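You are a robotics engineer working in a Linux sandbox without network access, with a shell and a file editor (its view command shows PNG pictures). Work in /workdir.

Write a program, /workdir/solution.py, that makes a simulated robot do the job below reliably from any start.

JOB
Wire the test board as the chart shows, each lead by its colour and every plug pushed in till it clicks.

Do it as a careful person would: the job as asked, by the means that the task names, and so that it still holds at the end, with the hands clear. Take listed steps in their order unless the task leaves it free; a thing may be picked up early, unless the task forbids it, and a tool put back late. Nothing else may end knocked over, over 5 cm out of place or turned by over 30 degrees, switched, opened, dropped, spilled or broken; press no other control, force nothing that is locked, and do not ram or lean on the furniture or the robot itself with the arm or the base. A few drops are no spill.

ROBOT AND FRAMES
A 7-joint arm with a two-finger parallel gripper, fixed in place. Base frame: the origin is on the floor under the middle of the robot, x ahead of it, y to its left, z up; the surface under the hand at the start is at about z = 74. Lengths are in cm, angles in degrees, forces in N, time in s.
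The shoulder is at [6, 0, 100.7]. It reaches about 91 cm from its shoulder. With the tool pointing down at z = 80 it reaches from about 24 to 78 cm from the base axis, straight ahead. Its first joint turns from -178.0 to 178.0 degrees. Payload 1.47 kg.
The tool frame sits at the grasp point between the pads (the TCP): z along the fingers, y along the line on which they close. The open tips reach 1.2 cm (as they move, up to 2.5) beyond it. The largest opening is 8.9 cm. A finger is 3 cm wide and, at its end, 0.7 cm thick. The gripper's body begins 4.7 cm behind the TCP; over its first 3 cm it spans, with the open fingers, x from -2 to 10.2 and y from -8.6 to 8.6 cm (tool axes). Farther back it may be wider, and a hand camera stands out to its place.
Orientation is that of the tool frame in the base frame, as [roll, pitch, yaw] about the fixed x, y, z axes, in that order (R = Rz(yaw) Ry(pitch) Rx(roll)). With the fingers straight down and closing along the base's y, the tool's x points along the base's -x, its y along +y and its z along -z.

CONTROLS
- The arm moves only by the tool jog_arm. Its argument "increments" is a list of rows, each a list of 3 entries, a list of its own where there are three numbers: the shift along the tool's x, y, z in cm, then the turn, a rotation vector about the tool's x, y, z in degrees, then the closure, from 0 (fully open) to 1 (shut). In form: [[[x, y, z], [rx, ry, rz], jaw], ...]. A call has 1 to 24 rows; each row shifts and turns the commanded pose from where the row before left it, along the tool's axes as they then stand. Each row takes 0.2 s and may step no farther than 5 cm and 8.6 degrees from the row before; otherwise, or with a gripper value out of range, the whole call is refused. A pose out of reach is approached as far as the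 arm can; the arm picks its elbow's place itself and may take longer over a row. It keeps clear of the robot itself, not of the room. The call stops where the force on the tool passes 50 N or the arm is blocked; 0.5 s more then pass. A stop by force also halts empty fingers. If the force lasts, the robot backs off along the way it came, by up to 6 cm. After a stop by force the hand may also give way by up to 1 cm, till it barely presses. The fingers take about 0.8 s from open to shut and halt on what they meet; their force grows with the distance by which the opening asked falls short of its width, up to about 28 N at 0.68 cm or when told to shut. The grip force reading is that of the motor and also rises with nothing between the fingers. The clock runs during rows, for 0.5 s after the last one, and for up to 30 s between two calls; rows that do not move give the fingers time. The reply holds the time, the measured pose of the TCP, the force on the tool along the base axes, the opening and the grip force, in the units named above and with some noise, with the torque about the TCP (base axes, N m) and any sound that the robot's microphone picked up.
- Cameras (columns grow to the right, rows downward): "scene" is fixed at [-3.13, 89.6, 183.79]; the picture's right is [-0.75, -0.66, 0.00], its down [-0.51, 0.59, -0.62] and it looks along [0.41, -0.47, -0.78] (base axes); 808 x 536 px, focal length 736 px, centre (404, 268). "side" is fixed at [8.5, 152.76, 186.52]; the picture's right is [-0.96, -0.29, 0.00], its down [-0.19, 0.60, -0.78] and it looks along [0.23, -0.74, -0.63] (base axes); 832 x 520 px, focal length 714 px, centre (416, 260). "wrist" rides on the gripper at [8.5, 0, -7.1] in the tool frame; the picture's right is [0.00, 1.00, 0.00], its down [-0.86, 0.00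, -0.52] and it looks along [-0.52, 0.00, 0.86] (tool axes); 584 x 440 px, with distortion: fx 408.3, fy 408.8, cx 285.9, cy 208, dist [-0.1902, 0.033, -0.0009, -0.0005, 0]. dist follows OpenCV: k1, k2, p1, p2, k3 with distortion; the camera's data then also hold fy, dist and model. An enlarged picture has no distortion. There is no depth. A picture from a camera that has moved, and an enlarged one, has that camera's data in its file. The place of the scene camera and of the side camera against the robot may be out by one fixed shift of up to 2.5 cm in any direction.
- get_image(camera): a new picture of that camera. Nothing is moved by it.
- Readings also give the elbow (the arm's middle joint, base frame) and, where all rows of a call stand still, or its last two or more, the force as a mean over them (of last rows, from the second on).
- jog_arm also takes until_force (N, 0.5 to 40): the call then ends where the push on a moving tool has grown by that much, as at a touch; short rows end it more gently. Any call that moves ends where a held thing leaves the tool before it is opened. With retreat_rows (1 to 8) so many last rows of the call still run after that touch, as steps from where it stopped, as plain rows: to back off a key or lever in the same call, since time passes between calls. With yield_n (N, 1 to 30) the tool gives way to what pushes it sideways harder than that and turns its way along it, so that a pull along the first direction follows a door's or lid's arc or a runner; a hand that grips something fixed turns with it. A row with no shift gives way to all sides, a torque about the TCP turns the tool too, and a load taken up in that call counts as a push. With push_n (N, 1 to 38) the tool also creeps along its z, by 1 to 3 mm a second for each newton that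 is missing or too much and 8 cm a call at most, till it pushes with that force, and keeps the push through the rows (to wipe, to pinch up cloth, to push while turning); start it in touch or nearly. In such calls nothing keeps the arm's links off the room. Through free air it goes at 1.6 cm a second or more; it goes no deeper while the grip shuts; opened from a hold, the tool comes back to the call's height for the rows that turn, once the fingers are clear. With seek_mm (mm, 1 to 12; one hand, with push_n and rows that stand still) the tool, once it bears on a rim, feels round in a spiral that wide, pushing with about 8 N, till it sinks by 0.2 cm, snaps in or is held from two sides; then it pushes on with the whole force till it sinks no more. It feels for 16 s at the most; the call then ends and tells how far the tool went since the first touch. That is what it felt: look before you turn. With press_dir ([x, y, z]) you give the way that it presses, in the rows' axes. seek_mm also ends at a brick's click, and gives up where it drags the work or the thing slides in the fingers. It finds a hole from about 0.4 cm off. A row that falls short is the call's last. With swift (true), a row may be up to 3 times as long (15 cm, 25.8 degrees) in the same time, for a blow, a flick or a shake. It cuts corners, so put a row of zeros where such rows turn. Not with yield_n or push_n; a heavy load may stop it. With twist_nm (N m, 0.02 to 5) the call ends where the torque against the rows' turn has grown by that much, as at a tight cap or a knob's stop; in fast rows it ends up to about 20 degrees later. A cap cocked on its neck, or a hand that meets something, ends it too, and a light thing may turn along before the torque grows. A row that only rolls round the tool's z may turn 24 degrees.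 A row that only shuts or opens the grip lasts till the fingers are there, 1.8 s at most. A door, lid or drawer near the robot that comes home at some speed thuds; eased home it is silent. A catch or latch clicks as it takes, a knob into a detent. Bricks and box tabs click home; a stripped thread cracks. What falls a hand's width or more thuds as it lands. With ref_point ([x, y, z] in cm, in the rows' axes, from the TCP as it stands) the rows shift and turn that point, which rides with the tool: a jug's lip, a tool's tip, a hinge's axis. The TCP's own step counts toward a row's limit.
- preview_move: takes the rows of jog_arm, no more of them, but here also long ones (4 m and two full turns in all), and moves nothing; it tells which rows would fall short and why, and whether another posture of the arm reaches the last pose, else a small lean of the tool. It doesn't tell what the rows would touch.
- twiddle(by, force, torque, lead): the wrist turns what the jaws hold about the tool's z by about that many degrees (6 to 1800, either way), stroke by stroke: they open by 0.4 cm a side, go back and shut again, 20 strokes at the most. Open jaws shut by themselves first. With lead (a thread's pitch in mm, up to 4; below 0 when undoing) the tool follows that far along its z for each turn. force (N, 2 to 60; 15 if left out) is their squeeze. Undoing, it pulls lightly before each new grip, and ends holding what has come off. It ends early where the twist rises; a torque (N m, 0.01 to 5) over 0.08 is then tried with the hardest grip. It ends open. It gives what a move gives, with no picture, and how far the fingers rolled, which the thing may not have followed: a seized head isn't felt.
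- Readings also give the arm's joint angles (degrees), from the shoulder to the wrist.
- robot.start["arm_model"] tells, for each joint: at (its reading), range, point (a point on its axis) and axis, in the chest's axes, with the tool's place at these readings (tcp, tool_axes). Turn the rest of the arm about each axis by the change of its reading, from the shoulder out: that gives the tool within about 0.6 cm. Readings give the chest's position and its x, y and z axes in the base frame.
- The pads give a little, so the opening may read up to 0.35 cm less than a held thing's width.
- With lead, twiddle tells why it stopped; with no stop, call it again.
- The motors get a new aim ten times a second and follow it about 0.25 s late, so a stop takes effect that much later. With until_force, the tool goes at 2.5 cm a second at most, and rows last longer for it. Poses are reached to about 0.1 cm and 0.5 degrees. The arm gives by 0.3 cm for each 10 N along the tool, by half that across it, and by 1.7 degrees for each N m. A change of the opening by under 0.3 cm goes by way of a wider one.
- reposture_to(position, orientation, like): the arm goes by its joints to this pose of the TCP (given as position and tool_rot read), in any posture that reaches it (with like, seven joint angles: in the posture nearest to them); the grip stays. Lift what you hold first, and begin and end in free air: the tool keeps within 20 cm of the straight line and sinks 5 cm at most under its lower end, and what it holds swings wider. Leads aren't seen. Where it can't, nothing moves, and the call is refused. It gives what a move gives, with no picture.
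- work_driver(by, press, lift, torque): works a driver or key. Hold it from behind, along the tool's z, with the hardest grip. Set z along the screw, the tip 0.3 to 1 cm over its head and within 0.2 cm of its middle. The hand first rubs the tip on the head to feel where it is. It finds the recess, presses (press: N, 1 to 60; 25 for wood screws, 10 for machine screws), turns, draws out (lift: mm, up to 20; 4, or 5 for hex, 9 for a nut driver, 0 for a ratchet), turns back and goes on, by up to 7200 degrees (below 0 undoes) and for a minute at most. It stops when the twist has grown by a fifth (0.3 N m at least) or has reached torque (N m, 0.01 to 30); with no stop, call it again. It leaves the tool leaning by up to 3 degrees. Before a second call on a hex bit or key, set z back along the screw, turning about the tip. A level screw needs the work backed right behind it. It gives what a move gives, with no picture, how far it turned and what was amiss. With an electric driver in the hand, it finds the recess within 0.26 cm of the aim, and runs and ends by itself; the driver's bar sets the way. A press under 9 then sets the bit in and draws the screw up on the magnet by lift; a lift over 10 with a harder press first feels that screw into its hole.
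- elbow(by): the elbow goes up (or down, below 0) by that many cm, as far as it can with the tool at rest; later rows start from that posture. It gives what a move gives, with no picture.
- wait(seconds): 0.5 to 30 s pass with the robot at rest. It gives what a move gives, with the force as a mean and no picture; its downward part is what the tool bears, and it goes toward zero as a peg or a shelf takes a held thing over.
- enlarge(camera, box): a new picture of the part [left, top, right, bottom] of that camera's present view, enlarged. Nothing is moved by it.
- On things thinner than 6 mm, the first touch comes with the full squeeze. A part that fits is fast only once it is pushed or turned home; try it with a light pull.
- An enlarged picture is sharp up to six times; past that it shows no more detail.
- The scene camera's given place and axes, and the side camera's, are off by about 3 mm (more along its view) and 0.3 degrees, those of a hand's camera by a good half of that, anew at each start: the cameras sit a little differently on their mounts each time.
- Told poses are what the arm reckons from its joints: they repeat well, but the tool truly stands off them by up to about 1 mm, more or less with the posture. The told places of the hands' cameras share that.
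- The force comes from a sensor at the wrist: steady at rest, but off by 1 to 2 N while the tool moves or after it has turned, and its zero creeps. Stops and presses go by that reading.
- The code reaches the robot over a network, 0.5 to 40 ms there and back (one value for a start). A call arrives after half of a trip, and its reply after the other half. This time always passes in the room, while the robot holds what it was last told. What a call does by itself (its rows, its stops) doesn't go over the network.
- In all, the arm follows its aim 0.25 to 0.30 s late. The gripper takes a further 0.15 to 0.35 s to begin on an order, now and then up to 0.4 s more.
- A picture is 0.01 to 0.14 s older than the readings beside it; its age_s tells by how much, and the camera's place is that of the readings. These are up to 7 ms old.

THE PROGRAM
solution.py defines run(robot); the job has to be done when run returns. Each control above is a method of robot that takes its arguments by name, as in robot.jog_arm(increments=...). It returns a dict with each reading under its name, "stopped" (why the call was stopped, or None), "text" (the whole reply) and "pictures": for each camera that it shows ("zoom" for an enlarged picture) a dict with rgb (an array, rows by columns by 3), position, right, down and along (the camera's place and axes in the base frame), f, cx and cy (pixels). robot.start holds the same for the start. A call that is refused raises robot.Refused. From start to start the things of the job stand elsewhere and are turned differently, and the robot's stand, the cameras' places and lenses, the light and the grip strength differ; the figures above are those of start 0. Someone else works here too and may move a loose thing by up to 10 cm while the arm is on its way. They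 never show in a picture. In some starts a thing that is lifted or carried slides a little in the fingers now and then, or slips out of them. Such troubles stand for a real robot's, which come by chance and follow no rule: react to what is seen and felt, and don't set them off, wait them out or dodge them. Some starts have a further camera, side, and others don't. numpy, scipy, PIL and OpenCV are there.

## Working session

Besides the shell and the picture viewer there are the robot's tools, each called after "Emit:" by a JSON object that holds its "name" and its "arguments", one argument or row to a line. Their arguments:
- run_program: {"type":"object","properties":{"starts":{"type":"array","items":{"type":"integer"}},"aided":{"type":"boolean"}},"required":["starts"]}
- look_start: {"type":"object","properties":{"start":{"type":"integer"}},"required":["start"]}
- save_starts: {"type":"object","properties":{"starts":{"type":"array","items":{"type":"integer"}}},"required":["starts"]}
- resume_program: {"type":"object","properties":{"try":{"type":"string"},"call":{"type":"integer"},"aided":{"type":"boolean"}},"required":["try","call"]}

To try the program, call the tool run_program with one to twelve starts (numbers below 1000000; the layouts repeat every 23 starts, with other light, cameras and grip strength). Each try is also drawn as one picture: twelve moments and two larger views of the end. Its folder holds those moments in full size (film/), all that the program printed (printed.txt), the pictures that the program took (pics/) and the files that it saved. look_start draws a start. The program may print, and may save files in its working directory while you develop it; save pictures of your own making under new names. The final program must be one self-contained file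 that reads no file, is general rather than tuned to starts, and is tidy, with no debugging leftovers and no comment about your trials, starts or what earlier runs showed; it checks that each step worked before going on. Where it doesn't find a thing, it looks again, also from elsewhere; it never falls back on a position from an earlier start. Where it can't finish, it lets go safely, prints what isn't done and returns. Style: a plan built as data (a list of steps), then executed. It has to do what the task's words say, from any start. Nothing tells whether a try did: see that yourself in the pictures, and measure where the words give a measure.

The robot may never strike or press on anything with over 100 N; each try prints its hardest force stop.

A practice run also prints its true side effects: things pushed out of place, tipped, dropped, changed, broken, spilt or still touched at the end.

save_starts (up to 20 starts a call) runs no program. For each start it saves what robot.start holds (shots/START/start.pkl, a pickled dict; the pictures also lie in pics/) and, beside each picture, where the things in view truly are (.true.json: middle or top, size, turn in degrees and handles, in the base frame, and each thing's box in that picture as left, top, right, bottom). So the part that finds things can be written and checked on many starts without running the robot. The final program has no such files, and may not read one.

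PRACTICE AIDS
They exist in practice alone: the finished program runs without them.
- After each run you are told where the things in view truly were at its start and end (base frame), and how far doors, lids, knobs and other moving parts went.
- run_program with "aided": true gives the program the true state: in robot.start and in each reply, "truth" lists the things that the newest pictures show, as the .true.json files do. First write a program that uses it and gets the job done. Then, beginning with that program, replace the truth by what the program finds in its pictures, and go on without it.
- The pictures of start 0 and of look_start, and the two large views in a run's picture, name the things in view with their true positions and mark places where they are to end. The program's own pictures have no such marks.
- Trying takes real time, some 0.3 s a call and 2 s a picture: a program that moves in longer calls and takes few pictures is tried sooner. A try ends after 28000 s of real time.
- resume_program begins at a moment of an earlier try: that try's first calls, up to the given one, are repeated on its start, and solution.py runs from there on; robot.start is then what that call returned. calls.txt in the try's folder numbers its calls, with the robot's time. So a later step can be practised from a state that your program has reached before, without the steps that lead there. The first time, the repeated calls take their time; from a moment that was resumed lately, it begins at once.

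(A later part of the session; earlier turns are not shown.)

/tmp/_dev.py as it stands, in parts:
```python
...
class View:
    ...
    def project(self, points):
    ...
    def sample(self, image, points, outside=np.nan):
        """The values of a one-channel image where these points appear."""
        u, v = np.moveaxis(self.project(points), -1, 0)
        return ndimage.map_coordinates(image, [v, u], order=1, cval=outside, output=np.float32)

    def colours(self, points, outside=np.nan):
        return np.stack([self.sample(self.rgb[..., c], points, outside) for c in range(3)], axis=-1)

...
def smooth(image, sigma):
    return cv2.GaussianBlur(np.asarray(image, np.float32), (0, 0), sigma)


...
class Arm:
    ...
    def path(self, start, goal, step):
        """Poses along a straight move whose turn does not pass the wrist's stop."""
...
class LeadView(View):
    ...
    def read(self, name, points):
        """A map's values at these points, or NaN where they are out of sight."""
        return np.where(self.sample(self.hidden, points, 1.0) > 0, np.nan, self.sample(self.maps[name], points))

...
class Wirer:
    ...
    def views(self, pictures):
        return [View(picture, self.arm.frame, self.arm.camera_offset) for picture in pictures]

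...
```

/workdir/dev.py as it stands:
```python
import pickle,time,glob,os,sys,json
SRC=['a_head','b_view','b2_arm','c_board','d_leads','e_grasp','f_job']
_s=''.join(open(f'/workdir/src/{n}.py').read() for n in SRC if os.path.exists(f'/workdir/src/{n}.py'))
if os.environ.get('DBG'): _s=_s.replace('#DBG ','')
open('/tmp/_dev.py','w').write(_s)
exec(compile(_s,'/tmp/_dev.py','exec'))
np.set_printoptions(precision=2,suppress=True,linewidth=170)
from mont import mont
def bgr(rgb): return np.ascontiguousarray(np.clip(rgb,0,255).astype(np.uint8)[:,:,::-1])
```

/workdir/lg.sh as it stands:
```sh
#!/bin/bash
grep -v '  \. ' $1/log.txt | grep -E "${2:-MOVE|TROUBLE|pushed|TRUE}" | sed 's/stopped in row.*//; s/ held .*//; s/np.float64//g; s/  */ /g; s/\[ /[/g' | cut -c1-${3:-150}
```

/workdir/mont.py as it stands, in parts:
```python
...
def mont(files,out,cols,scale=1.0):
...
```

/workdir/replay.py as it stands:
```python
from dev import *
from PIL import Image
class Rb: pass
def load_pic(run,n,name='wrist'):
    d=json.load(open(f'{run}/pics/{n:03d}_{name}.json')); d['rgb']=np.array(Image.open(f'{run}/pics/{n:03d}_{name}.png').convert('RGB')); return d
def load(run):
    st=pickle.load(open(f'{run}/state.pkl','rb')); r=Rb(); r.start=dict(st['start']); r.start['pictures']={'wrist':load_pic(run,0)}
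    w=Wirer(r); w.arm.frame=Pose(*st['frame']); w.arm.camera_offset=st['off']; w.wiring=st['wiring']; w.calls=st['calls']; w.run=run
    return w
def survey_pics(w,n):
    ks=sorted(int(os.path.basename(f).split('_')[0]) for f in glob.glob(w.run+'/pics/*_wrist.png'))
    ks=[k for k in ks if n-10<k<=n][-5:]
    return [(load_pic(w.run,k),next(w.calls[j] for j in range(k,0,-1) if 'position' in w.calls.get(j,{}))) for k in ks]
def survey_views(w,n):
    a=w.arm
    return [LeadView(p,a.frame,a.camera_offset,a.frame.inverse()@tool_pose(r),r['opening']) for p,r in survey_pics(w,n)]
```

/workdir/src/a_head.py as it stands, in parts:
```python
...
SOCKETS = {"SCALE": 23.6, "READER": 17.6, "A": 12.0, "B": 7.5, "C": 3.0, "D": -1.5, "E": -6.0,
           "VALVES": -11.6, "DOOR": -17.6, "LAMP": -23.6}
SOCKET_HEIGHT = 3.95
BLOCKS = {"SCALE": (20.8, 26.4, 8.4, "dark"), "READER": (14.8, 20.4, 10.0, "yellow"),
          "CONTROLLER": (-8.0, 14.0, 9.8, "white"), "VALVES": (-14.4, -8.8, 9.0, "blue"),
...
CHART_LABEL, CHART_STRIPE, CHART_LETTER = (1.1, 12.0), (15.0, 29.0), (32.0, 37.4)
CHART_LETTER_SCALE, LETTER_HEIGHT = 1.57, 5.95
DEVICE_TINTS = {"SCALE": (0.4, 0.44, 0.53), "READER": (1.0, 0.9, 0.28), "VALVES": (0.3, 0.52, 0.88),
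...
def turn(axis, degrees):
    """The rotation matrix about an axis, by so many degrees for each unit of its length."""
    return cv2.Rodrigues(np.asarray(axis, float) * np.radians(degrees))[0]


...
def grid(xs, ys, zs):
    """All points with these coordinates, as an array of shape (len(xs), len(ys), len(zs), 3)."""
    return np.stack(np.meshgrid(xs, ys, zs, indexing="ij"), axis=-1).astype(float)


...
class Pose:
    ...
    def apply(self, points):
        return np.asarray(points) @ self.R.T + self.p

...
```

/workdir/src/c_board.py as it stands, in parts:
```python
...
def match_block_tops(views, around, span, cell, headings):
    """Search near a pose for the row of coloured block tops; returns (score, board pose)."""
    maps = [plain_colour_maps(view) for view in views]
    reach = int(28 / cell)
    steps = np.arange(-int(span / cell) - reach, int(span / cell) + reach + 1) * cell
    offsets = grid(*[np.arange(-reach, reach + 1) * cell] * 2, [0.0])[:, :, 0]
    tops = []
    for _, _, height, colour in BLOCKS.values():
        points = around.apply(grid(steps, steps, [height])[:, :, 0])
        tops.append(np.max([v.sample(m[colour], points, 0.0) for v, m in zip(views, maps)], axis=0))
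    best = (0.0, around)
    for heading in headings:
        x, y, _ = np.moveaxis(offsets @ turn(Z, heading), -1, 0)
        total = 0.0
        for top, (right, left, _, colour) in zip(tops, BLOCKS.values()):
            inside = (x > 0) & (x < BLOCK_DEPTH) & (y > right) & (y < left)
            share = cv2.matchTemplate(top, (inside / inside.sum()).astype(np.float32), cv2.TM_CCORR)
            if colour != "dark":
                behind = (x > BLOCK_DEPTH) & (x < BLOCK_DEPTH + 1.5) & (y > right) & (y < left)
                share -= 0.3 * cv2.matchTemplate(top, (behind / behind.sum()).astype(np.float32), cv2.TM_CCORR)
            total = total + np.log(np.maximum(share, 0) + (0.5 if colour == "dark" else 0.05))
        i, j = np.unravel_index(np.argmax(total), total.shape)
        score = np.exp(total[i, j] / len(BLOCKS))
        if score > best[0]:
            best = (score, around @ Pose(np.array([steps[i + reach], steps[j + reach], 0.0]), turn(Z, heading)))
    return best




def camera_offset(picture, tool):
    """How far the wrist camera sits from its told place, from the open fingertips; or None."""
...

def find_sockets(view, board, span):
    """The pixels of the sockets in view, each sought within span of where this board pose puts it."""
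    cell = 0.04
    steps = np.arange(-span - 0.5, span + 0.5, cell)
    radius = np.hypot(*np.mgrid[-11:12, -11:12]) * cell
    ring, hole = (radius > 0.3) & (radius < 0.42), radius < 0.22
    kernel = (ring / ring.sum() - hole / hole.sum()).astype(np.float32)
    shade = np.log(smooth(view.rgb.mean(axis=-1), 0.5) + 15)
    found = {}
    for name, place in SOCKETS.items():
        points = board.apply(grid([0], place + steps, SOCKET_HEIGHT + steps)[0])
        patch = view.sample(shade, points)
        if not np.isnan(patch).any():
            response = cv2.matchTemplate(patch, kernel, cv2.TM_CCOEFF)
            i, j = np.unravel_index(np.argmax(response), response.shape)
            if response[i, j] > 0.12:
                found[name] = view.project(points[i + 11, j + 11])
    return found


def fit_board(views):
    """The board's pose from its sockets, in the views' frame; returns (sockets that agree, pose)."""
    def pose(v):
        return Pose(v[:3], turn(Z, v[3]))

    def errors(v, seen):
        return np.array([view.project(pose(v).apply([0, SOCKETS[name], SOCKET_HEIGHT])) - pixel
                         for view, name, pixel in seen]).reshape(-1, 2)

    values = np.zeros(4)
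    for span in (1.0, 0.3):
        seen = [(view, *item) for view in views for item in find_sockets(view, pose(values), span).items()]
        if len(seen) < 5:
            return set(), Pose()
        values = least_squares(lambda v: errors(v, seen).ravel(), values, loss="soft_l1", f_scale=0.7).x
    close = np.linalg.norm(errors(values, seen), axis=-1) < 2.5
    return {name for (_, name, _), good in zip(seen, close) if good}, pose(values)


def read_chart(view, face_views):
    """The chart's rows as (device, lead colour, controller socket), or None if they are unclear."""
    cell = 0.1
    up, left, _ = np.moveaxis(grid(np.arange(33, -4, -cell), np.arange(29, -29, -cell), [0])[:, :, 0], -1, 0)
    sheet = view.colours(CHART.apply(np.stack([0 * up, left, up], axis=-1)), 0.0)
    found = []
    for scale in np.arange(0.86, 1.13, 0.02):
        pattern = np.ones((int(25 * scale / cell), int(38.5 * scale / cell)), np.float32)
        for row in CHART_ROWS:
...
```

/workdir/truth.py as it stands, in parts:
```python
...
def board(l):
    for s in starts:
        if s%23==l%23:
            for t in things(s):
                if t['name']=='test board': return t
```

View /workdir/v/a.png

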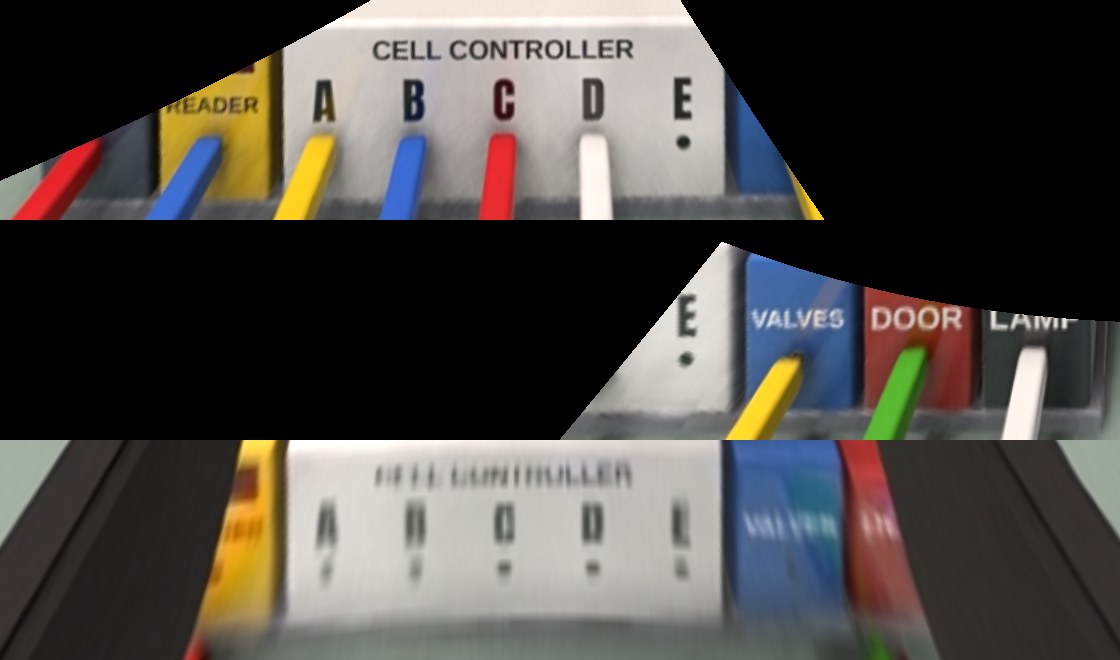

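```bash
cd /workdir && ./lg.sh runs/013_start2 "MOVE|TROUBLE|pushed" 130; echo; ./lg.sh runs/013_start9 "MOVE|TROUBLE" 130; cat runs/013_start9/printed.txt
```

```text
20 t33 MOVE green [-16.6 -22.04 0.7 ] DOOR None cost 0.04 o 2.8 tool [-16.25 -20.9 2.88] lean 20 roll 0
36 t79 pushed [1.76 -0.09 -0.37] ['snap']
50 t97 MOVE green [-5.86 15.14 0.69] E None cost 1.73 o 2.1 tool [-6.24 14. 2.88] lean 20 roll 0
66 t145 pushed [1.3 -0.1 -0.5] ['snap']
80 t162 MOVE red [-0.59 -31.41 0.69] None None cost 3.11 o 2.8 tool [-0.61 -32.44 2.82] lean 15 roll 0
105 t213 MOVE blue [-2.89 -23.94 0.69] None None cost 3.94 o 0.0 tool [-2.83 -19.94 2.56] lean 0 roll -35
124 t260 MOVE red [-5.99 10.41 0.7 ] SCALE None cost 4.03 o 2.1 tool [-6.17 9.46 2.96] lean 12 roll -7
140 t309 pushed [3.37 0.11 -0.59] ['snap']
154 t325 MOVE blue [-0.77 28.27 0.7 ] None None cost 5.53 o 2.8 tool [-0.6 30.31 2.99] lean 3 roll 13
179 t378 MOVE yellow [-20.74 11.42 0.7 ] A None cost 0.04 o 2.8 tool [-20.42 10.27 2.88] lean 20 roll 0
195 t424 pushed [3.05 0.1 -0.47] ['snap']
209 t441 MOVE yellow [-8.08 -21.53 0.69] VALVES None cost 0.03 o 2.8 tool [-8.44 -20.39 2.88] lean 20 roll -0
224 t481 pushed [2.51 0.13 -0.45] ['snap']
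238 t498 MOVE blue [-9.28 29.15 0.7 ] READER None cost 2.01 o 2.8 tool [-8.93 28.3 3.22] lean 12 roll -0
254 t553 pushed [3.2 0.12 -0.38] ['snap']
268 t570 MOVE blue [-8.75 -11.15 0.7 ] None None cost 5.26 o 2.8 tool [-9.31 -13.05 2.58] lean 3 roll -0
293 t624 MOVE blue [-18.02 -10.65 0.7 ] B None cost 0.11 o 2.8 tool [-17.63 -9.51 2.88] lean 20 roll 0
309 t673 pushed [2.9 0.11 -0.19] ['snap']
323 t691 MOVE white [-9.38 37.18 0.69] LAMP [-7.5 10.4 46. ] cost 6.03 o 2.8 tool [-9.17 36. 2.88] lean 20 roll -0
349 t783 pushed [3.07 -0.01 -0.18] ['snap']
363 t804 MOVE white [-16.11 0.72 0.7 ] D [-7.5 -32.5 46. ] cost 6.04 o 2.8 tool [-16.65 -0.35 2.88] lean 20 roll 0
376 t852 TROUBLE carrying was cut short: 
391 t871 MOVE white [-3.49 -5.34 1.31] None None cost 4.53 o 0.0 tool [-3.6 -1.34 2.67] lean 0 roll -25
410 t918 MOVE red [-11.78 -10.58 0.7 ] SCALE [-12.5 -4.4 46. ] cost 7.51 o 2.1 tool [-11.8 -9.65 2.77] lean 12 roll 0
421 t955 TROUBLE carrying was cut short: 
438 t984 MOVE red [-12.06 -9.01 0.7 ] SCALE [-7.5 -10.4 46. ] cost 6.43 o 2.1 tool [-13.21 -8.7 2.88] lean 20 roll 0
463 t1032 MOVE red [-12.96 -10.55 0.9 ] SCALE [-12.5 -4.4 46. ] cost 7.75 o 2.1 tool [-13.61 -9.85 2.97] lean 13 roll 7
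469 t1050 TROUBLE the fingers met something beside the red plug
483 t1071 MOVE red [-12.74 -10.58 1.05] SCALE [-12.5 -4.4 46. ] cost 6.90 o 2.8 tool [-13.42 -9.37 3.17] lean 26 roll -7
490 t1089 TROUBLE the fingers shut to 1.98 cm on the red plug
504 t1110 MOVE red [-12.62 -10.47 1.04] SCALE [-12.5 -4.4 46. ] cost 6.99 o 2.1 tool [-13.41 -10.04 3.06] lean 10 roll 13
528 t1188 pushed [3.35 0. -0.3 ] ['pop', 'snap']
542 t1205 MOVE red [-9.27 3.56 1.04] SCALE [-12.5 -4.4 46. ] cost 10.79 o 2.8 tool [-9.86 2.6 3.31] lean 18 roll 0
551 t1230 TROUBLE carrying was cut short: 

26 t56 MOVE green [-1.28 -14.9 0.7 ] None None cost 4.97 o 0.0 tool [-2.83 -8.5 2.56] lean 0 roll -35
45 t97 MOVE red [-1.33 17.33 0.71] None None cost 4.94 o 0.0 tool [-3.03 11.73 2.56] lean 0 roll -35
64 t138 MOVE red [-5.32 17.31 0.7 ] SCALE None cost 2.11 o 2.8 tool [-5.85 16.55 3.22] lean 12 roll 0
93 t192 MOVE blue [-7.86 20.77 0.7 ] READER None cost 5.44 o 2.1 tool [-7.52 19.27 2.77] lean 12 roll 0
99 t213 TROUBLE the fingers met something beside the blue plug
113 t231 MOVE blue [-7.55 20.8 0.69] READER None cost 3.40 o 2.1 tool [-7.37 19.28 2.77] lean 12 roll 0
142 t286 MOVE blue [-5.05 -15.21 0.69] None None cost 3.58 o 0.0 tool [-4.96 -11.21 2.7 ] lean 0 roll 15
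161 t326 MOVE white [-14.92 -8.01 0.69] LAMP None cost 0.03 o 2.8 tool [-15.03 -6.82 2.88] lean 20 roll 0
191 t384 MOVE white [-17.59 9.32 0.7 ] D None cost 1.07 o 2.1 tool [-17.62 8.12 2.88] lean 20 roll -0
221 t449 MOVE yellow [-19.98 -23.32 0.7 ] VALVES None cost 0.03 o 2.8 tool [-19.44 -22.25 2.88] lean 20 roll 0
251 t505 MOVE yellow [-12.8 21.47 0.7 ] A None cost 1.68 o 2.1 tool [-13.06 20.29 2.88] lean 20 roll 0
280 t558 MOVE red [-11.12 -10.32 0.69] C None cost 6.53 o 2.8 tool [-11.15 -9.13 2.88] lean 20 roll 0
289 t580 TROUBLE carrying was cut short: 
305 t603 MOVE blue [-8.14 -15.5 0.7 ] None None cost 3.99 o 2.8 tool [-7.85 -17.46 2.58] lean 3 roll 0
330 t652 MOVE blue [-15.8 -13.27 0.69] B None cost 1.14 o 2.8 tool [-15.65 -12.35 3.22] lean 12 roll 0
360 t711 MOVE white [-1.76 -22.67 3.98] None None cost 6.61 o 2.1 tool [-2.94 -24.85 5.76] lean 14 roll -13
366 t726 TROUBLE the fingers met something beside the white plug
380 t743 MOVE white [-1.5 -23.6 3.95] LAMP None cost 0.69 o 2.8 tool [-3.52 -23.6 5.54] lean 28 roll 0
410 t801 MOVE red [-12.73 -8.15 0.7 ] C None cost 3.70 o 2.1 tool [-13.31 -6.84 2.94] lean 28 roll 0
440 t859 MOVE green [-10.13 -13.4 0.7 ] DOOR None cost 4.56 o 2.1 tool [-10.87 -12.7 2.96] lean 12 roll 7
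469 t919 MOVE green [-15.64 16.17 0.7 ] None None cost 4.10 o 2.1 tool [-16.06 17.16 3.01] lean 15 roll 7
494 t961 MOVE green [-16.19 13.4 0.7 ] None None cost 4.44 o 2.8 tool [-16.78 13.91 2.99] lean 3 roll 13
519 t1002 MOVE green [-16.06 13.49 0.7 ] None None cost 4.54 o 2.8 tool [-16.44 14.03 3.26] lean 3 roll 7
544 t1045 MOVE green [-15.68 14.38 0.7 ] E None cost 4.65 o 2.1 tool [-16.04 13.23 2.88] lean 20 roll -0
574 t1100 MOVE red [-1.7 22.73 3.41] None None cost 6.53 o 2.1 tool [-3.02 24.36 5.07] lean 3 roll 19
580 t1113 TROUBLE the fingers met something beside the red plug
605 t1145 MOVE red [-1.5 23.6 3.95] SCALE None cost 0.32 o 2.8 tool [-3.29 23.6 5.48] lean 20 roll 0
Starting over with the blue lead: the fingers met something beside the blue plug
Starting over with the red lead: carrying was cut short: stopped in row 10: the force on the tool changed by as much as was asked; the commanded pose now lies on the row's line, as far along as the tool got
Starting over with the white lead: the fingers met something beside the white plug
Starting over with the red lead: the fingers met something beside the red plug
The board is wired as the chart shows.
```

```bash
cd /workdir && awk '$1>=161 && $1<=222' runs/013_start9/log.txt | cut -c1-170 | sed 's/np.float64//g; s/  */ /g; s/\[ /[/g'
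```

```text
161 t326 seat scores min in 0.98 max out -0.10
161 t326 SCENE r -11.1 -10.4 0.7 -87; y -12.7 16.2 0.7 71; y -20.5 -22.9 0.7 -72; g -9.7 -16.3 0.7 -85; g -10.5 24.4 0.7 85; b -8.2 -15.5 0.7 -78; w -19.1 32.9 0.7 98; w 
161 t326 seen 2 clicked 2 empty [] popped False unseen {}
161 t326 option red [-11.12 -10.37 0.7 ] -87 -0.89 + 3.15 2.8 C None
161 t326 option blue [-8.23 -15.48 0.7 ] -79 -0.68 + 8.13 2.1 B None
161 t326 option yellow [-12.66 16.25 0.7 ] 72 1.27 + 1.70 2.1 A None
161 t326 option green [-9.69 -16.32 0.7 ] -85 1.47 + 9.19 2.1 DOOR None
161 t326 option green [-10.54 24.42 0.7 ] 85 1.47 + 7.33 2.1 E [-10. -34. 46.]
161 t326 option white [-19.11 32.89 0.7 ] 99 1.49 + 6.03 2.8 D [-7.5 -32.5 46. ]
161 t326 option white [-14.92 -8.01 0.69] -85 1.49 + 0.03 2.8 LAMP None
161 t326 MOVE white [-14.92 -8.01 0.69] LAMP None cost 0.03 o 2.8 tool [-15.03 -6.82 2.88] lean 20 roll 0 held [0.37 -0. 2.47]
162 t338 . repo 0 [-15.2 -5.71 19.95] F [-0.9, -0.5, -0.9] o 0.0 q [13 -20 0 142 -22 63 109] 
163 t340 . jog_ 5 [-15.09 -5.6 7.69] F [-0.9, -0.2, -0.8] o 2.8 q [10 -4 1 150 -32 41 121] 
164 t341 . jog_ 3 [-15.16 -5.63 6.16] F [-1.1, 0.0, -0.7] o 2.8 q [10 -2 1 150 -34 38 123] 
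165 t341 FIT near white shift [-0.03 -0.14 -0.01] turn [-0.02 -0. 0.23] support 46 1.3129324281252293
166 t342 . jog_ 2 [-15.18 -6.05 4.75] F [-0.8, -0.3, -0.5] o 2.8 q [9 1 1 151 -35 36 124] 
167 t344 . jog_ 9 {'until_force': 3.0} [-15.26 -6.86 2.96] F [-0.2, 0.1, 0.0] o 2.8 q [8 4 -1 151 -39 32 126] 
168 t346 . jog_ 1 [-15.27 -6.85 2.95] F [0.0, 0.0, -0.2] o 1.4 q [8 4 -1 151 -40 32 128] 
169 t346 TRUE in hand white [-0.08 -0.05 -0.2 ] 90 [1.4, 1.4, 5.0] o 1.4
170 t349 . jog_ 13 {'until_force': 7.0} [-15.41 -4.81 8.77] F [-0.1, -0.3, -0.2] o 1.4 q [11 -7 2 150 -30 42 120] 
171 t354 . jog_ 24 {'until_force': 7.0} [-10.8 -14.24 8.68] F [0.2, 1.0, -0.8] o 1.4 q [2 -6 -13 154 -40 18 68] 
172 t360 . jog_ 24 {'until_force': 7.0} [-6.11 -23.6 8.71] F [0.1, 0.4, -0.5] o 1.4 q [-2 6 -17 142 32 15 -49] 
173 t361 . jog_ 5 {'until_force': 7.0} [-5.68 -23.68 6.52] F [-0.1, 0.1, -0.1] o 1.4 q [-4 10 -14 141 40 13 -56] 
174 t361 TRUE in hand white [-0.04 -0.06 -0.17] 90 [1.4, 1.4, 5.0] o 1.4
175 t362 . jog_ 3 {'until_force': 7.0} [-4.41 -23.54 6.21] F [-0.1, 0.0, -0.1] o 1.4 q [-4 13 -14 138 40 14 -54] 
176 t364 . jog_ 9 {'until_force': 4.0} [-3.45 -23.68 6.25] F [0.3, -1.2, -0.3] o 1.4 q [-4 14 -14 137 40 14 -54] stopped in row 7: the force on the tool changed
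176 t364 touch [-0.8 -0.08 0.03]
177 t368 . jog_ 3 {'push_n': 30.0} [-2.32 -23.73 6.43] F [-2.0, -1.2, 1.2] o 1.4 q [0 16 -19 131 29 22 -44] snap stopped in row 3: it sank and bears again, or i
177 t368 pushed [0.12 -0.09 -0.11] ['snap']
178 t369 . jog_ 1 [-2.24 -23.74 6.42] F [-0.1, -0.3, -0.2] o 2.48 q [0 16 -19 131 29 22 -44] 
179 t371 . jog_ 3 [-3.24 -23.75 9.82] F [-0.1, -0.4, -0.3] o 2.48 q [2 10 -22 133 22 26 -38] 
180 t372 . jog_ 3 [-6.99 -23.76 19.95] F [0.1, -0.4, -0.5] o 2.48 q [2 -9 -25 134 4 40 -26] 
181 t373 . jog_ 1 [-6.95 -23.78 19.99] F [-0.1, -0.2, -0.2] o 0.0 q [2 -9 -25 134 4 40 -26] 
182 t375 . repo 0 [-17.92 -27.94 21.53] F [0.3, 0.2, 0.1] o 0.0 q [-36 -30 -4 155 35 36 -65] 
184 t376 . repo 0 [-11.68 -12.66 22.57] F [-0.2, -0.1, -0.4] o 0.0 q [-9 -29 0 150 3 40 -12] 
186 t380 . repo 0 [-18.44 3.22 21.39] F [-0.3, -0.6, 0.0] o 0.0 q [32 -28 6 151 -37 62 118] 
188 t382 . repo 0 [-13.47 11.5 22.12] F [0.3, -0.2, 0.0] o 0.0 q [30 -25 0 150 -14 34 41] 
190 t384 . repo 0 [-19.67 27.11 21.26] F [0.2, 0.1, -0.4] o 0.0 q [54 -12 5 139 -48 42 92] 
191 t384 seat scores min in 0.97 max out -0.11
191 t384 SCENE r -11.1 -10.4 0.7 -86; y -12.7 16.2 0.7 70; y -20.7 -23.2 0.7 -77; g -9.7 -16.4 0.7 -84; g -10.5 24.4 0.7 85; b -8.2 -15.5 0.7 -78; w -17.6 9.3 0.7 95
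191 t384 seen 3 clicked 3 empty [] popped False unseen {}
191 t384 option red [-11.11 -10.38 0.69] -87 -0.89 + 3.46 2.8 C None
191 t384 option blue [-8.22 -15.5 0.7 ] -79 -0.68 + 7.69 2.1 B None
191 t384 option white [-17.59 9.32 0.7 ] 95 -0.24 + 1.07 2.1 D None
191 t384 MOVE white [-17.59 9.32 0.7 ] D None cost 1.07 o 2.1 tool [-17.62 8.12 2.88] lean 20 roll -0 held [0.37 0.15 2.46]
192 t401 . repo 0 [-17.48 6.95 20.06] F [0.4, -1.2, 1.1] o 0.0 q [15 -23 -2 146 23 57 -95] 
193 t402 . jog_ 5 [-17.58 6.94 7.57] F [0.3, -1.2, 1.0] o 2.08 q [19 -6 -3 153 36 35 -110] 
194 t403 . jog_ 3 [-17.47 6.91 6.22] F [0.9, -1.2, 1.1] o 2.08 q [20 -4 -3 153 38 32 -112] 
195 t403 FIT near white shift [0.22 0.09 -0. ] turn [0.02 0.01 0.46] support 33 0.9832277842912074
196 t404 . jog_ 2 [-17.74 7.66 4.71] F [1.0, -1.4, 1.1] o 2.08 q [21 0 -3 153 42 30 -115] 
197 t407 . jog_ 8 {'until_force': 3.0} [-17.73 8.36 2.95] F [0.1, 0.0, -0.1] o 2.08 q [22 3 -1 152 47 27 -118] 
198 t408 . jog_ 1 [-17.73 8.35 2.97] F [-0.1, -0.1, 0.5] o 1.4 q [22 3 -1 152 47 27 -118] 
199 t408 TRUE in hand white [-0.24 0.1 -0.21] 91 [1.4, 1.4, 5.0] o 1.4
200 t411 . jog_ 13 {'until_force': 7.0} [-17.43 6.28 8.74] F [0.1, 0.1, -0.2] o 1.4 q [18 -8 -4 153 33 37 -109] 
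201 t416 . jog_ 24 {'until_force': 7.0} [-10.54 1.6 8.73] F [-0.4, 0.7, -1.3] o 1.4 q [12 -5 1 155 35 14 -56] 
202 t420 . jog_ 15 {'until_force': 7.0} [-6.23 -1.47 8.73] F [-0.1, 0.0, -0.5] o 1.4 q [2 1 4 151 -13 9 18] 
203 t422 . jog_ 5 {'until_force': 7.0} [-5.68 -1.42 6.55] F [0.2, -0.1, 0.0] o 1.4 q [3 6 2 149 -20 5 25] 
204 t422 TRUE in hand white [-0.21 -0.02 -0.2 ] 91 [1.4, 1.4, 5.0] o 1.4
205 t423 . jog_ 3 {'until_force': 7.0} [-4.36 -1.62 6.22] F [-0.1, -0.2, -0.1] o 1.4 q [2 8 3 146 -19 6 23] 
206 t425 . jog_ 8 {'until_force': 4.0} [-3.07 -1.57 6.24] F [1.0, -1.3, -0.4] o 1.4 q [2 10 3 144 -18 7 23] stopped in row 8: the force on the tool changed by
206 t425 touch [-0.41 -0.08 -0.01]
207 t433 . jog_ 3 {'push_n': 30.0} [-2.23 -1.71 6.35] F [-0.6, -0.8, 0.1] o 1.4 q [-6 11 12 140 -7 13 10] snap stopped in row 3: it sank and bears again, or is h
207 t433 pushed [0.29 -0.07 -0.11] ['snap']
208 t434 . jog_ 1 [-2.17 -1.7 6.3 ] F [0.1, -0.2, 0.1] o 2.48 q [-6 12 12 140 -7 13 11] 
209 t435 . jog_ 3 [-3.16 -1.82 9.61] F [0.0, 0.0, 0.2] o 2.48 q [-8 5 14 142 -2 18 7] 
210 t436 . jog_ 3 [-7.07 -1.82 20.01] F [-0.2, -0.4, 0.2] o 2.48 q [-6 -16 13 143 6 37 1] 
211 t438 . jog_ 1 [-7.03 -1.82 20.04] F [0.2, -0.2, 0.0] o 0.0 q [-6 -16 13 143 6 37 1] 
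212 t440 . repo 0 [-17.95 -27.98 21.51] F [0.2, 0.2, 0.0] o 0.0 q [-37 -30 -5 155 35 37 -65] 
214 t442 . repo 0 [-11.79 -12.64 22.63] F [-0.1, -0.2, -0.2] o 0.0 q [-8 -29 -1 150 3 41 -11] 
216 t445 . repo 0 [-18.45 3.21 21.4 ] F [-0.5, -0.5, 0.2] o 0.0 q [32 -28 6 150 -37 62 118] 
218 t447 . repo 0 [-13.56 11.56 22.15] F [0.1, 0.0, -0.2] o 0.0 q [29 -25 0 150 -14 34 41] 
220 t449 . repo 0 [-19.64 27.16 21.26] F [-0.1, 0.3, 0.1] o 0.0 q [54 -12 4 139 -48 42 92] 
221 t449 seat scores min in 0.95 max out -0.11
221 t449 SCENE r -11.1 -10.4 0.7 -87; y -20.0 -23.3 0.7 -116; y -12.7 16.4 0.7 81; g -9.7 -16.3 0.7 -84; g -10.5 24.4 0.7 85; b -8.2 -15.5 0.7 -78
221 t449 seen 4 clicked 4 empty [] popped False unseen {}
221 t449 option red [-11.11 -10.37 0.69] -87 -0.89 + 3.86 2.8 C None
221 t449 option blue [-8.22 -15.53 0.7 ] -79 -0.68 + 7.85 2.1 B None
221 t449 option yellow [-12.72 16.44 0.7 ] 81 1.27 + 3.33 2.1 A None
221 t449 option green [-9.71 -16.31 0.7 ] -85 1.47 + 8.59 2.1 DOOR None
221 t449 option green [-10.47 24.4 0.7 ] 85 1.47 + 7.35 2.1 E [-10. -34. 46.]
221 t449 option yellow [-19.98 -23.32 0.7 ] -117 1.77 + 0.03 2.8 VALVES None
221 t449 MOVE yellow [-19.98 -23.32 0.7 ] VALVES None cost 0.03 o 2.8 tool [-19.44 -22.25 2.88] lean 20 roll 0 held [0.37 -0. 2.46]
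222 t461 . repo 0 [-18.91 -21.26 19.96] F [-0.2, -2.4, 1.8] o 0.0 q [-14 -20 2 142 -21 64 114] 
```

```bash
cd /workdir && ./lg.sh runs/013_start1 "MOVE|TROUBLE" 100 | cut -d' ' -f1,2,4- ; echo; ./lg.sh runs/013_start15 "MOVE|TROUBLE" 100 | cut -d' ' -f1,2,4- | head -16
```

```text
21 t31 blue [-4.59 -27.19 0.7 ] None None cost 3.32 o 0.0 tool [-2.8 -27.99 2.67] lean 0 roll -
41 t71 blue [-2.95 13.76 0.7 ] None None cost 5.04 o 0.0 tool [-2.96 5.76 2.42] lean 0 roll 43
61 t106 green [-8.1 -11.02 0.7 ] DOOR None cost 0.03 o 2.8 tool [-8.15 -9.83 2.88] lean 20 roll
91 t164 green [-11.44 15.96 0.7 ] E None cost 1.60 o 2.8 tool [-11.57 15.05 3.22] lean 12 roll 
122 t221 red [-12.48 23.25 0.7 ] SCALE None cost 0.03 o 2.8 tool [-12.55 22.05 2.88] lean 20 ro
152 t278 yellow [-20.98 11.41 0.69] A None cost 0.04 o 2.8 tool [-20.87 10.22 2.88] lean 20 rol
183 t333 yellow [-13.57 -20.95 0.7 ] VALVES None cost 0.15 o 2.8 tool [-13.72 -20.04 2.77] lean
213 t384 white [-17.63 -23.92 0.69] LAMP None cost 0.03 o 2.8 tool [-17.51 -22.73 2.88] lean 20
244 t436 white [-14.86 10.82 0.69] D None cost 1.59 o 2.1 tool [-14.92 9.62 2.88] lean 20 roll 
275 t490 blue [-8.06 13.92 0.7 ] READER None cost 1.65 o 2.1 tool [-8.35 13. 2.96] lean 12 roll
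306 t546 red [-14.68 -10.44 0.69] C None cost 5.03 o 2.8 tool [-14.28 -9.32 2.88] lean 20 roll 
312 t567 the fingers met something beside the red plug
327 t584 blue [-9.7 -16.37 0.7 ] B None cost 6.53 o 2.8 tool [-9.89 -15.19 2.88] lean 20 roll 0
333 t607 the fingers met something beside the blue plug
348 t625 red [-14.58 -10.51 0.7 ] C [-10. 34. 46.] cost 11.41 o 2.8 tool [-14.17 -9.39 2.88] le
357 t650 the plug slipped out
370 t665 white [-1.5 -23.6 3.95] LAMP None cost 0.21 o 2.8 tool [-3.52 -23.6 5.54] lean 28 roll
401 t728 red [-11.72 -10.86 1.48] C [-10. 34. 46.] cost 10.61 o 2.8 tool [-12.25 -9.96 3.62] le
411 t758 the plug slipped out
428 t780 blue [-9.44 -16.06 0.7 ] READER [-12.5 -10.4 46. ] cost 12.66 o 2.8 tool [-9.5 -15.14 
434 t805 the fingers met something beside the blue plug
449 t823 blue [-9.36 -16.07 0.7 ] READER [-10. -16.4 46. ] cost 11.43 o 2.8 tool [-9.6 -14.57 2
460 t865 carrying was cut short: 
479 t894 blue [-9.27 -14.6 0.71] READER [-10. -16.4 46. ] cost 11.36 o 2.8 tool [-10.19 -14.48 
490 t928 carrying was cut short: 
508 t958 red [-15.02 -9.16 0.7 ] None None cost 6.55 o 2.1 tool [-15.95 -10.91 2.58] lean 3 rol
533 t1004 blue [-6.54 -14.52 1.07] None None cost 3.78 o 2.1 tool [-5.77 -14.52 2.87] lean 7 ro
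543 t1029 carrying was cut short: 
560 t1051 white [-3.62 -24.41 0.7 ] None None cost 4.16 o 0.0 tool [-5.76 -21.21 2.7 ] lean 0 r
580 t1091 white [-5.02 -24.91 0.7 ] None None cost 4.40 o 0.0 tool [-6.96 -21.71 2.7 ] lean 0 r
599 t1129 white [-6.06 -25.55 0.7 ] None None cost 3.34 o 0.0 tool [-3.2 -26.35 2.67] lean 0 ro
619 t1170 white [-9.82 -28.26 0.7 ] LAMP [-10. 4.4 46. ] cost 6.51 o 2.8 tool [-10.56 -27.33 2.
632 t1214 carrying was cut short: 

20 t27 red [-9.48 -25.37 0.7 ] None None cost 3.03 o 2.8 tool [-9.84 -24.23 2.88] lean 20 roll 
45 t68 blue [-4.69 -23.24 0.69] None None cost 3.62 o 0.0 tool [-3.03 -22.44 2.56] lean 0 roll 
64 t105 blue [-4.54 17.72 0.69] None None cost 3.72 o 0.0 tool [-2.83 17.72 2.56] lean 0 roll -
83 t141 red [-3.23 13.02 0.7 ] None None cost 3.97 o 0.0 tool [-4.76 8.22 2.7 ] lean 0 roll 15
102 t175 white [-16.24 -16.52 1.19] LAMP None cost 0.86 o 2.8 tool [-16.28 -15.29 3.34] lean 21
132 t231 white [-18.04 8.16 0.69] D None cost 0.03 o 2.8 tool [-17.8 6.98 2.88] lean 20 roll 0
162 t287 yellow [-18.47 -2.87 0.69] A None cost 0.03 o 2.8 tool [-17.88 -3.9 2.88] lean 20 roll
192 t349 yellow [-3.53 -23.3 0.7 ] None None cost 3.84 o 0.0 tool [-3.6 -19.3 2.67] lean 0 roll
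211 t385 yellow [-8.9 -24.14 0.7 ] VALVES None cost 3.16 o 2.1 tool [-8.84 -23.21 3.22] lean 12
217 t402 the fingers met something beside the yellow plug
231 t420 green [-12.26 -18.07 0.7 ] DOOR None cost 2.22 o 2.1 tool [-12.16 -16.87 2.88] lean 20
260 t474 green [-13.16 14.97 0.69] E None cost 2.55 o 2.1 tool [-13.23 13.44 2.77] lean 12 roll
290 t534 blue [-11.14 16.22 0.71] READER None cost 0.22 o 2.8 tool [-10.58 15.16 2.88] lean 20 
319 t595 red [-13.34 -25.56 0.7 ] None None cost 3.33 o 2.8 tool [-13.58 -24.06 2.77] lean 12 r
344 t638 red [-14.32 -24.57 0.7 ] None None cost 3.08 o 2.8 tool [-14.51 -23.39 2.88] lean 20 r
369 t682 red [-14.06 -22.48 0.7 ] None None cost 3.37 o 2.8 tool [-13.94 -23.04 3.03] lean 3 ro
```

```bash
cd /workdir && cp -r src src_v2 && python3 - <<'E'
s=open('src/c_board.py').read()
a=s.index("def find_sockets"); b=s.index("def read_chart")
s=s[:a]+'''def find_sockets(view, board, span):
    """The sockets in view as (point on the board, pixel), each sought within span of where this pose puts it."""
    cell = 0.04
    steps = np.arange(-span - 0.5, span + 0.5, cell)
    radius = np.hypot(*np.mgrid[-11:12, -11:12]) * cell
    ring, hole = (radius > 0.3) & (radius < 0.42), radius < 0.22
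    kernel = (ring / ring.sum() - hole / hole.sum()).astype(np.float32)
    shade = np.log(smooth(view.rgb.mean(axis=-1), 0.5) + 15)
    for place in SOCKETS.values():
        points = board.apply(grid([0], place + steps, SOCKET_HEIGHT + steps)[0])
        patch = view.sample(shade, points)
        if not np.isnan(patch).any():
            response = cv2.matchTemplate(patch, kernel, cv2.TM_CCOEFF)
            i, j = np.unravel_index(np.argmax(response), response.shape)
            if response[i, j] > 0.12:
                yield (0.0, place, SOCKET_HEIGHT), view.project(points[i + 11, j + 11])


def find_labels(first_views, view, board, span):
    """Like find_sockets, for the labels over the sockets as the first views show them: no plug hides these."""
    cell, wide, high = 0.06, 36, 16
    margin = int(span / cell)
    middle = (slice(margin, -margin),) * 2
    for place in SOCKETS.values():
        points = grid([0], place + cell * np.arange(-wide - margin, wide + margin + 1),
                      LABEL_HEIGHT + cell * np.arange(-high - margin, high + margin + 1))[0]
        label = min(first_views, key=lambda first: abs(first.camera.p[1] - place)).colours(points[middle]).mean(axis=-1)
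        patch = view.colours(board.apply(points)).mean(axis=-1)
        if not np.isnan(label + patch[middle]).any():
            response = cv2.matchTemplate(np.nan_to_num(patch, nan=label.mean()), label, cv2.TM_CCOEFF_NORMED)
            i, j = np.unravel_index(np.argmax(response), response.shape)
            if response[i, j] > 0.7:
                yield (0.0, place, LABEL_HEIGHT), view.project(board.apply(points[i + wide, j + high]))


def fit_board(views, find_marks, rise):
    """The board's pose in the views' frame, within about `rise` of its height; returns (marks that agree, pose)."""
    def pose(v):
        return Pose(v[:3], turn(Z, v[3]))

    def errors(v):
        return np.array([view.project(pose(v).apply(point)) - pixel for view, point, pixel in seen])

    values = np.zeros(4)
    for span in (1.0, 0.3):
        seen = [(view, *mark) for view in views for mark in find_marks(view, pose(values), span)]
        if len(seen) < 4:
            return 0, Pose()
        values = least_squares(lambda v: np.r_[errors(v).ravel(), v[2] / rise], values, loss="soft_l1", f_scale=0.7).x
    close = np.linalg.norm(errors(values), axis=-1) < 2.5
    return len({point for (_, point, _), good in zip(seen, close) if good}), pose(values)


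'''+s[b:]
s=s.replace("LETTER_HEIGHT","LABEL_HEIGHT").replace("    return best\n\n\n\n\ndef camera_offset","    return best\n\n\ndef camera_offset")
open('src/c_board.py','w').write(s)
s=open('src/a_head.py').read()
s=s.replace("SOCKET_HEIGHT = 3.95\n","SOCKET_HEIGHT, LABEL_HEIGHT = 3.95, 5.95\n").replace("CHART_LETTER_SCALE, LETTER_HEIGHT = 1.57, 5.95","CHART_LETTER_SCALE = 1.57")
open('src/a_head.py','w').write(s)
E
cat > t13.py <<'E'
from replay import *
for run in sys.argv[1:]:
    w=load(run); a=w.arm
    ks=sorted(int(os.path.basename(f).split('_')[0]) for f in glob.glob(run+'/pics/*_wrist.png'))
    face=w.views([load_pic(run,k) for k in ks[2:4]]); print(run,ks[:6],[v.camera.p for v in face], fit_board(face,find_sockets,10)[0])
    for f in sorted(glob.glob(run+'/scene_*.jpg'))[::2]:
        n=int(f[-7:-4]); V=w.views([p for p,r in survey_pics(w,n)]); V=[v for v in V if v.camera.p[0]<-10]
        t=time.time(); k,P=fit_board(V,functools.partial(find_labels,face),0.001)
        print('  ',n,len(V),k,P.p,'%.2f'%P.heading,'%.2fs'%(time.time()-t))
E
python3 t13.py runs/013_start{1,2,9,15}
```

```text
runs/013_start1 [0, 3, 6, 8, 11, 15] [array([-22.5 ,   9.83,  27.01]), array([-21.94, -14.23,  26.95])] 10
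   21 2 0 [0. 0. 0.] 0.00 0.10s
   61 0 0 [0. 0. 0.] 0.00 0.00s
   122 0 0 [0. 0. 0.] 0.00 0.00s
   183 1 0 [0. 0. 0.] 0.00 0.04s
   244 2 4 [-0.05 -0.08 -0.  ] -0.06 0.21s
   306 2 0 [0. 0. 0.] 0.00 0.19s
   348 2 0 [0. 0. 0.] 0.00 0.10s
   401 1 0 [0. 0. 0.] 0.00 0.04s
   449 1 0 [0. 0. 0.] 0.00 0.06s
   508 0 0 [0. 0. 0.] 0.00 0.00s
   560 1 0 [0. 0. 0.] 0.00 0.05s
   599 0 0 [0. 0. 0.] 0.00 0.00s
runs/013_start2 [0, 4, 6, 8, 11, 15] [array([-22.06,  14.27,  27.1 ]), array([-23.58,  -9.66,  27.12])] 10
   20 3 6 [ 0.01  0.17 -0.  ] -0.23 0.33s
   80 0 0 [0. 0. 0.] 0.00 0.00s
   124 2 0 [0. 0. 0.] 0.00 0.08s
   179 2 0 [0. 0. 0.] 0.00 0.11s
   238 1 0 [0. 0. 0.] 0.00 0.05s
   293 0 0 [0. 0. 0.] 0.00 0.00s
   363 2 0 [0. 0. 0.] 0.00 0.09s
   410 2 0 [0. 0. 0.] 0.00 0.11s
   463 1 0 [0. 0. 0.] 0.00 0.04s
   504 1 0 [0. 0. 0.] 0.00 0.04s
runs/013_start9 [0, 4, 6, 9, 12, 14] [array([-22.14,  10.91,  26.74]), array([-16.34, -14.3 ,  26.76])] 10
   26 3 6 [ 0.03  0.11 -0.  ] -0.69 0.40s
   64 1 0 [0. 0. 0.] 0.00 0.05s
   113 2 4 [-0.05  0.04 -0.  ] -0.62 0.22s
   161 1 0 [0. 0. 0.] 0.00 0.05s
   221 2 4 [-0.01 -0.03 -0.  ] 0.04 0.20s
   280 1 0 [0. 0. 0.] 0.00 0.04s
   330 0 0 [0. 0. 0.] 0.00 0.00s
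   380 1 0 [0. 0. 0.] 0.00 0.05s
   440 0 0 [0. 0. 0.] 0.00 0.00s
   494 1 0 [0. 0. 0.] 0.00 0.05s
   544 3 4 [ 0.03  0.01 -0.  ] -0.15 0.29s
   594 2 4 [-0.04  0.03 -0.  ] -0.72 0.22s
   635 1 0 [0. 0. 0.] 0.00 0.05s
runs/013_start15 [0, 3, 6, 8, 11, 15] [array([-22.55,  11.95,  26.73]), array([-23.09, -12.11,  26.76])] 10
   20 3 8 [ 0.04  0.03 -0.  ] -0.17 0.40s
   64 0 0 [0. 0. 0.] 0.00 0.00s
   102 2 6 [ 0.03 -0.01 -0.  ] -0.03 0.23s
   162 1 0 [0. 0. 0.] 0.00 0.04s
   211 0 0 [0. 0. 0.] 0.00 0.00s
   260 1 0 [0. 0. 0.] 0.00 0.05s
   319 0 0 [0. 0. 0.] 0.00 0.00s
   369 0 0 [0. 0. 0.] 0.00 0.00s
   419 1 0 [0. 0. 0.] 0.00 0.05s
   469 1 0 [0. 0. 0.] 0.00 0.04s
   519 2 0 [0. 0. 0.] 0.00 0.12s
   569 2 0 [0. 0. 0.] 0.00 0.13s
   619 3 0 [0. 0. 0.] 0.00 0.17s
   669 2 0 [0. 0. 0.] 0.00 0.09s
```

```bash
cd /workdir && ls runs/013_start15/pics | grep png | tr '\n' ' ' | cut -c1-900; echo; ls runs/013_start15/pics | wc -l; sed -n 1,24p runs/013_start15/calls.txt | cut -c1-100; ls runs/012_start0/pics | grep png | tr '\n' ' ' | cut -c1-500
```

```text
000_scene.png 000_side.png 000_wrist.png 003_wrist.png 006_wrist.png 008_wrist.png 011_wrist.png 015_wrist.png 017_wrist.png 019_wrist.png 022_wrist.png 024_wrist.png 029_zoom.png 034_zoom.png 045_wrist.png 047_wrist.png 050_wrist.png 052_wrist.png 054_wrist.png 069_wrist.png 071_wrist.png 073_wrist.png 076_wrist.png 078_wrist.png 091_wrist.png 094_wrist.png 096_wrist.png 098_wrist.png 100_wrist.png 113_wrist.png 115_wrist.png 118_wrist.png 120_wrist.png 122_wrist.png 127_zoom.png 131_zoom.png 137_zoom.png 148_wrist.png 150_wrist.png 152_wrist.png 154_wrist.png 157_wrist.png 162_zoom.png 166_zoom.png 172_zoom.png 182_wrist.png 184_wrist.png 186_wrist.png 188_wrist.png 190_wrist.png 195_zoom.png 199_zoom.png 205_zoom.png 215_wrist.png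 217_wrist.png 219_wrist.png 221_wrist.png 223_wrist.png 235_wrist.png 237_wrist.png 240_wrist.png 242_wrist.png 244_wrist.png 248_zoom.png 257_wrist.png 259

382
1 1.8 s jog_arm
2 4.0 s reposture_to
3 4.0 s get_image
4 5.8 s reposture_to
5 5.8 s get_image
6 7.7 s reposture_to
7 7.7 s get_image
8 12.4 s reposture_to
9 12.5 s get_image
10 15.6 s jog_arm
11 18.4 s reposture_to
12 18.4 s get_image
13 20.2 s reposture_to
14 20.2 s get_image
15 22.6 s reposture_to
16 22.6 s get_image
17 24.4 s reposture_to
18 24.4 s get_image
19 26.8 s reposture_to
20 26.9 s get_image
21 39.8 s jog_arm
22 42.1 s jog_arm
23 43.3 s jog_arm
24 43.3 s enlarge
000_scene.png 000_side.png 000_wrist.png 004_wrist.png 006_wrist.png 008_wrist.png 011_wrist.png 015_wrist.png 017_wrist.png 019_wrist.png 022_wrist.png 024_wrist.png 029_zoom.png 038_zoom.png 049_wrist.png 051_wrist.png 053_wrist.png 056_wrist.png 058_wrist.png 063_zoom.png 073_zoom.png 085_wrist.png 087_wrist.png 089_wrist.png 091_wrist.png 094_wrist.png 099_zoom.png 1005_zoom.png 1013_wrist.png 1015_wrist.png 1017_wrist.png 1019_wrist.png 1021_wrist.png 1025_zoom.png 1032_zoom.png 1040_wrist.
```

```bash
cd /workdir && python3 - <<'E'
s=open('replay.py').read()
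a=s.index("def survey_pics"); b=s.index("def survey_views")
s=s[:a]+'''def survey_pics(w,n):
    ks=sorted(int(os.path.basename(f).split('_')[0]) for f in glob.glob(w.run+'/pics/*_wrist.png'))[1:]
    cs=[int(l.split()[0]) for l in open(w.run+'/calls.txt') if 'get_image' in l]
    m=dict(zip(cs,ks)); cs=[c for c in cs if n-10<c<=n][-5:]
    return [(load_pic(w.run,m[c]),next(w.calls[j] for j in range(c,0,-1) if 'position' in w.calls.get(j,{}))) for c in cs]
'''+s[b:]
open('replay.py','w').write(s)
E
python3 t13.py runs/013_start{1,2,9,15}
```

```text
runs/013_start1 [0, 3, 6, 8, 11, 15] [array([-22.5 ,   9.83,  27.01]), array([-21.94, -14.23,  26.95])] 10
   21 3 5 [-0.05 -0.11  0.  ] -0.02 0.28s
   61 2 0 [0. 0. 0.] 0.00 0.09s
   122 2 5 [-0.03 -0.11 -0.  ] -0.09 0.21s
   183 1 0 [0. 0. 0.] 0.00 0.04s
   244 1 0 [0. 0. 0.] 0.00 0.05s
   306 0 0 [0. 0. 0.] 0.00 0.00s
   348 1 0 [0. 0. 0.] 0.00 0.04s
   401 0 0 [0. 0. 0.] 0.00 0.00s
   449 0 0 [0. 0. 0.] 0.00 0.00s
   508 1 0 [0. 0. 0.] 0.00 0.05s
   560 3 0 [0. 0. 0.] 0.00 0.19s
   599 2 0 [0. 0. 0.] 0.00 0.09s
runs/013_start2 [0, 4, 6, 8, 11, 15] [array([-22.06,  14.27,  27.1 ]), array([-23.58,  -9.66,  27.12])] 10
   20 3 4 [-0.05 -0.02 -0.  ] 0.01 0.28s
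   80 3 0 [0. 0. 0.] 0.00 0.27s
   124 3 4 [ 1.  -0.2 -0. ] 1.66 0.34s
   179 3 0 [0. 0. 0.] 0.00 0.18s
   238 3 0 [0. 0. 0.] 0.00 0.17s
   293 3 0 [0. 0. 0.] 0.00 0.15s
   363 3 0 [0. 0. 0.] 0.00 0.14s
   410 3 0 [0. 0. 0.] 0.00 0.15s
   463 3 0 [0. 0. 0.] 0.00 0.16s
   504 3 0 [0. 0. 0.] 0.00 0.17s
runs/013_start9 [0, 4, 6, 9, 12, 14] [array([-22.14,  10.91,  26.74]), array([-16.34, -14.3 ,  26.76])] 10
   26 3 4 [ 0.02  0.01 -0.  ] -0.20 0.30s
   64 3 4 [ 0.02 -0.01 -0.  ] -0.15 0.30s
   113 3 4 [ 0.02  0.01 -0.  ] -0.22 0.30s
   161 3 4 [ 0.02  0.01 -0.  ] -0.26 0.29s
   221 3 4 [ 0.03  0.01 -0.  ] -0.20 0.29s
   280 3 4 [ 0.03  0.02 -0.  ] -0.20 0.29s
   330 3 4 [-0.01 -0.02 -0.  ] 0.03 0.30s
   380 3 4 [ 0.02 -0.03 -0.  ] 0.01 0.30s
   440 3 4 [ 0.03  0.   -0.  ] -0.09 0.30s
   494 3 4 [ 0.03  0.01 -0.  ] -0.15 0.29s
   544 3 4 [ 0.01 -0.   -0.  ] -0.16 0.30s
   594 3 4 [ 0.06  0.03 -0.  ] -0.25 0.31s
   635 3 4 [ 0.05  0.03 -0.  ] -0.18 0.29s
runs/013_start15 [0, 3, 6, 8, 11, 15] [array([-22.55,  11.95,  26.73]), array([-23.09, -12.11,  26.76])] 10
   20 3 6 [ 0.03 -0.01  0.  ] -0.02 0.31s
   64 3 6 [ 0.08 -0.01 -0.  ] -0.02 0.32s
   102 3 6 [ 0.11 -0.02  0.  ] -0.10 0.33s
   162 3 0 [0. 0. 0.] 0.00 0.17s
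   211 3 0 [0. 0. 0.] 0.00 0.23s
   260 3 0 [0. 0. 0.] 0.00 0.18s
   319 3 0 [0. 0. 0.] 0.00 0.16s
   369 3 0 [0. 0. 0.] 0.00 0.17s
   419 3 0 [0. 0. 0.] 0.00 0.14s
   469 3 0 [0. 0. 0.] 0.00 0.17s
   519 3 0 [0. 0. 0.] 0.00 0.18s
   569 3 0 [0. 0. 0.] 0.00 0.17s
   619 3 0 [0. 0. 0.] 0.00 0.15s
   669 3 0 [0. 0. 0.] 0.00 0.16s
```

```bash
cd /workdir && cat > t14.py <<'E'
from replay import *
P=grid([0],np.arange(28,-28,-0.06),np.arange(9,2,-0.06))[0].transpose(1,0,2)
ims=[]
for run,n in (('runs/013_start9',113),('runs/013_start15',102)):
    w=load(run); a=w.arm
    ks=sorted(int(os.path.basename(f).split('_')[0]) for f in glob.glob(run+'/pics/*_wrist.png'))
    face=w.views([load_pic(run,k) for k in ks[2:4]])
    V=w.views([p for p,r in survey_pics(w,n)])[::2]
    print([v.camera.p for v in V])
    ims+=[bgr(v.colours(P,0)*1.3) for v in face+V]
    for v in V: print([p[1] for p,_ in find_labels(face,v,Pose(),1.0)])
mont(ims,'v/a.png',1)
E
python3 t14.py
```

```text
[array([-17.02,  27.01,  31.96]), array([-18.03,   0.07,  32.  ]), array([-14.44, -28.58,  31.97])]
[12.0, 7.5]
[12.0, 7.5, 3.0, -6.0]
[-11.6]
[array([-17.92,  24.14,  31.76]), array([-17.85,  -0.15,  31.76]), array([-17.17, -27.17,  31.68])]
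[12.0, 7.5]
[17.6, 12.0, 7.5, -11.6, -17.6]
[-17.6, -23.6]
```

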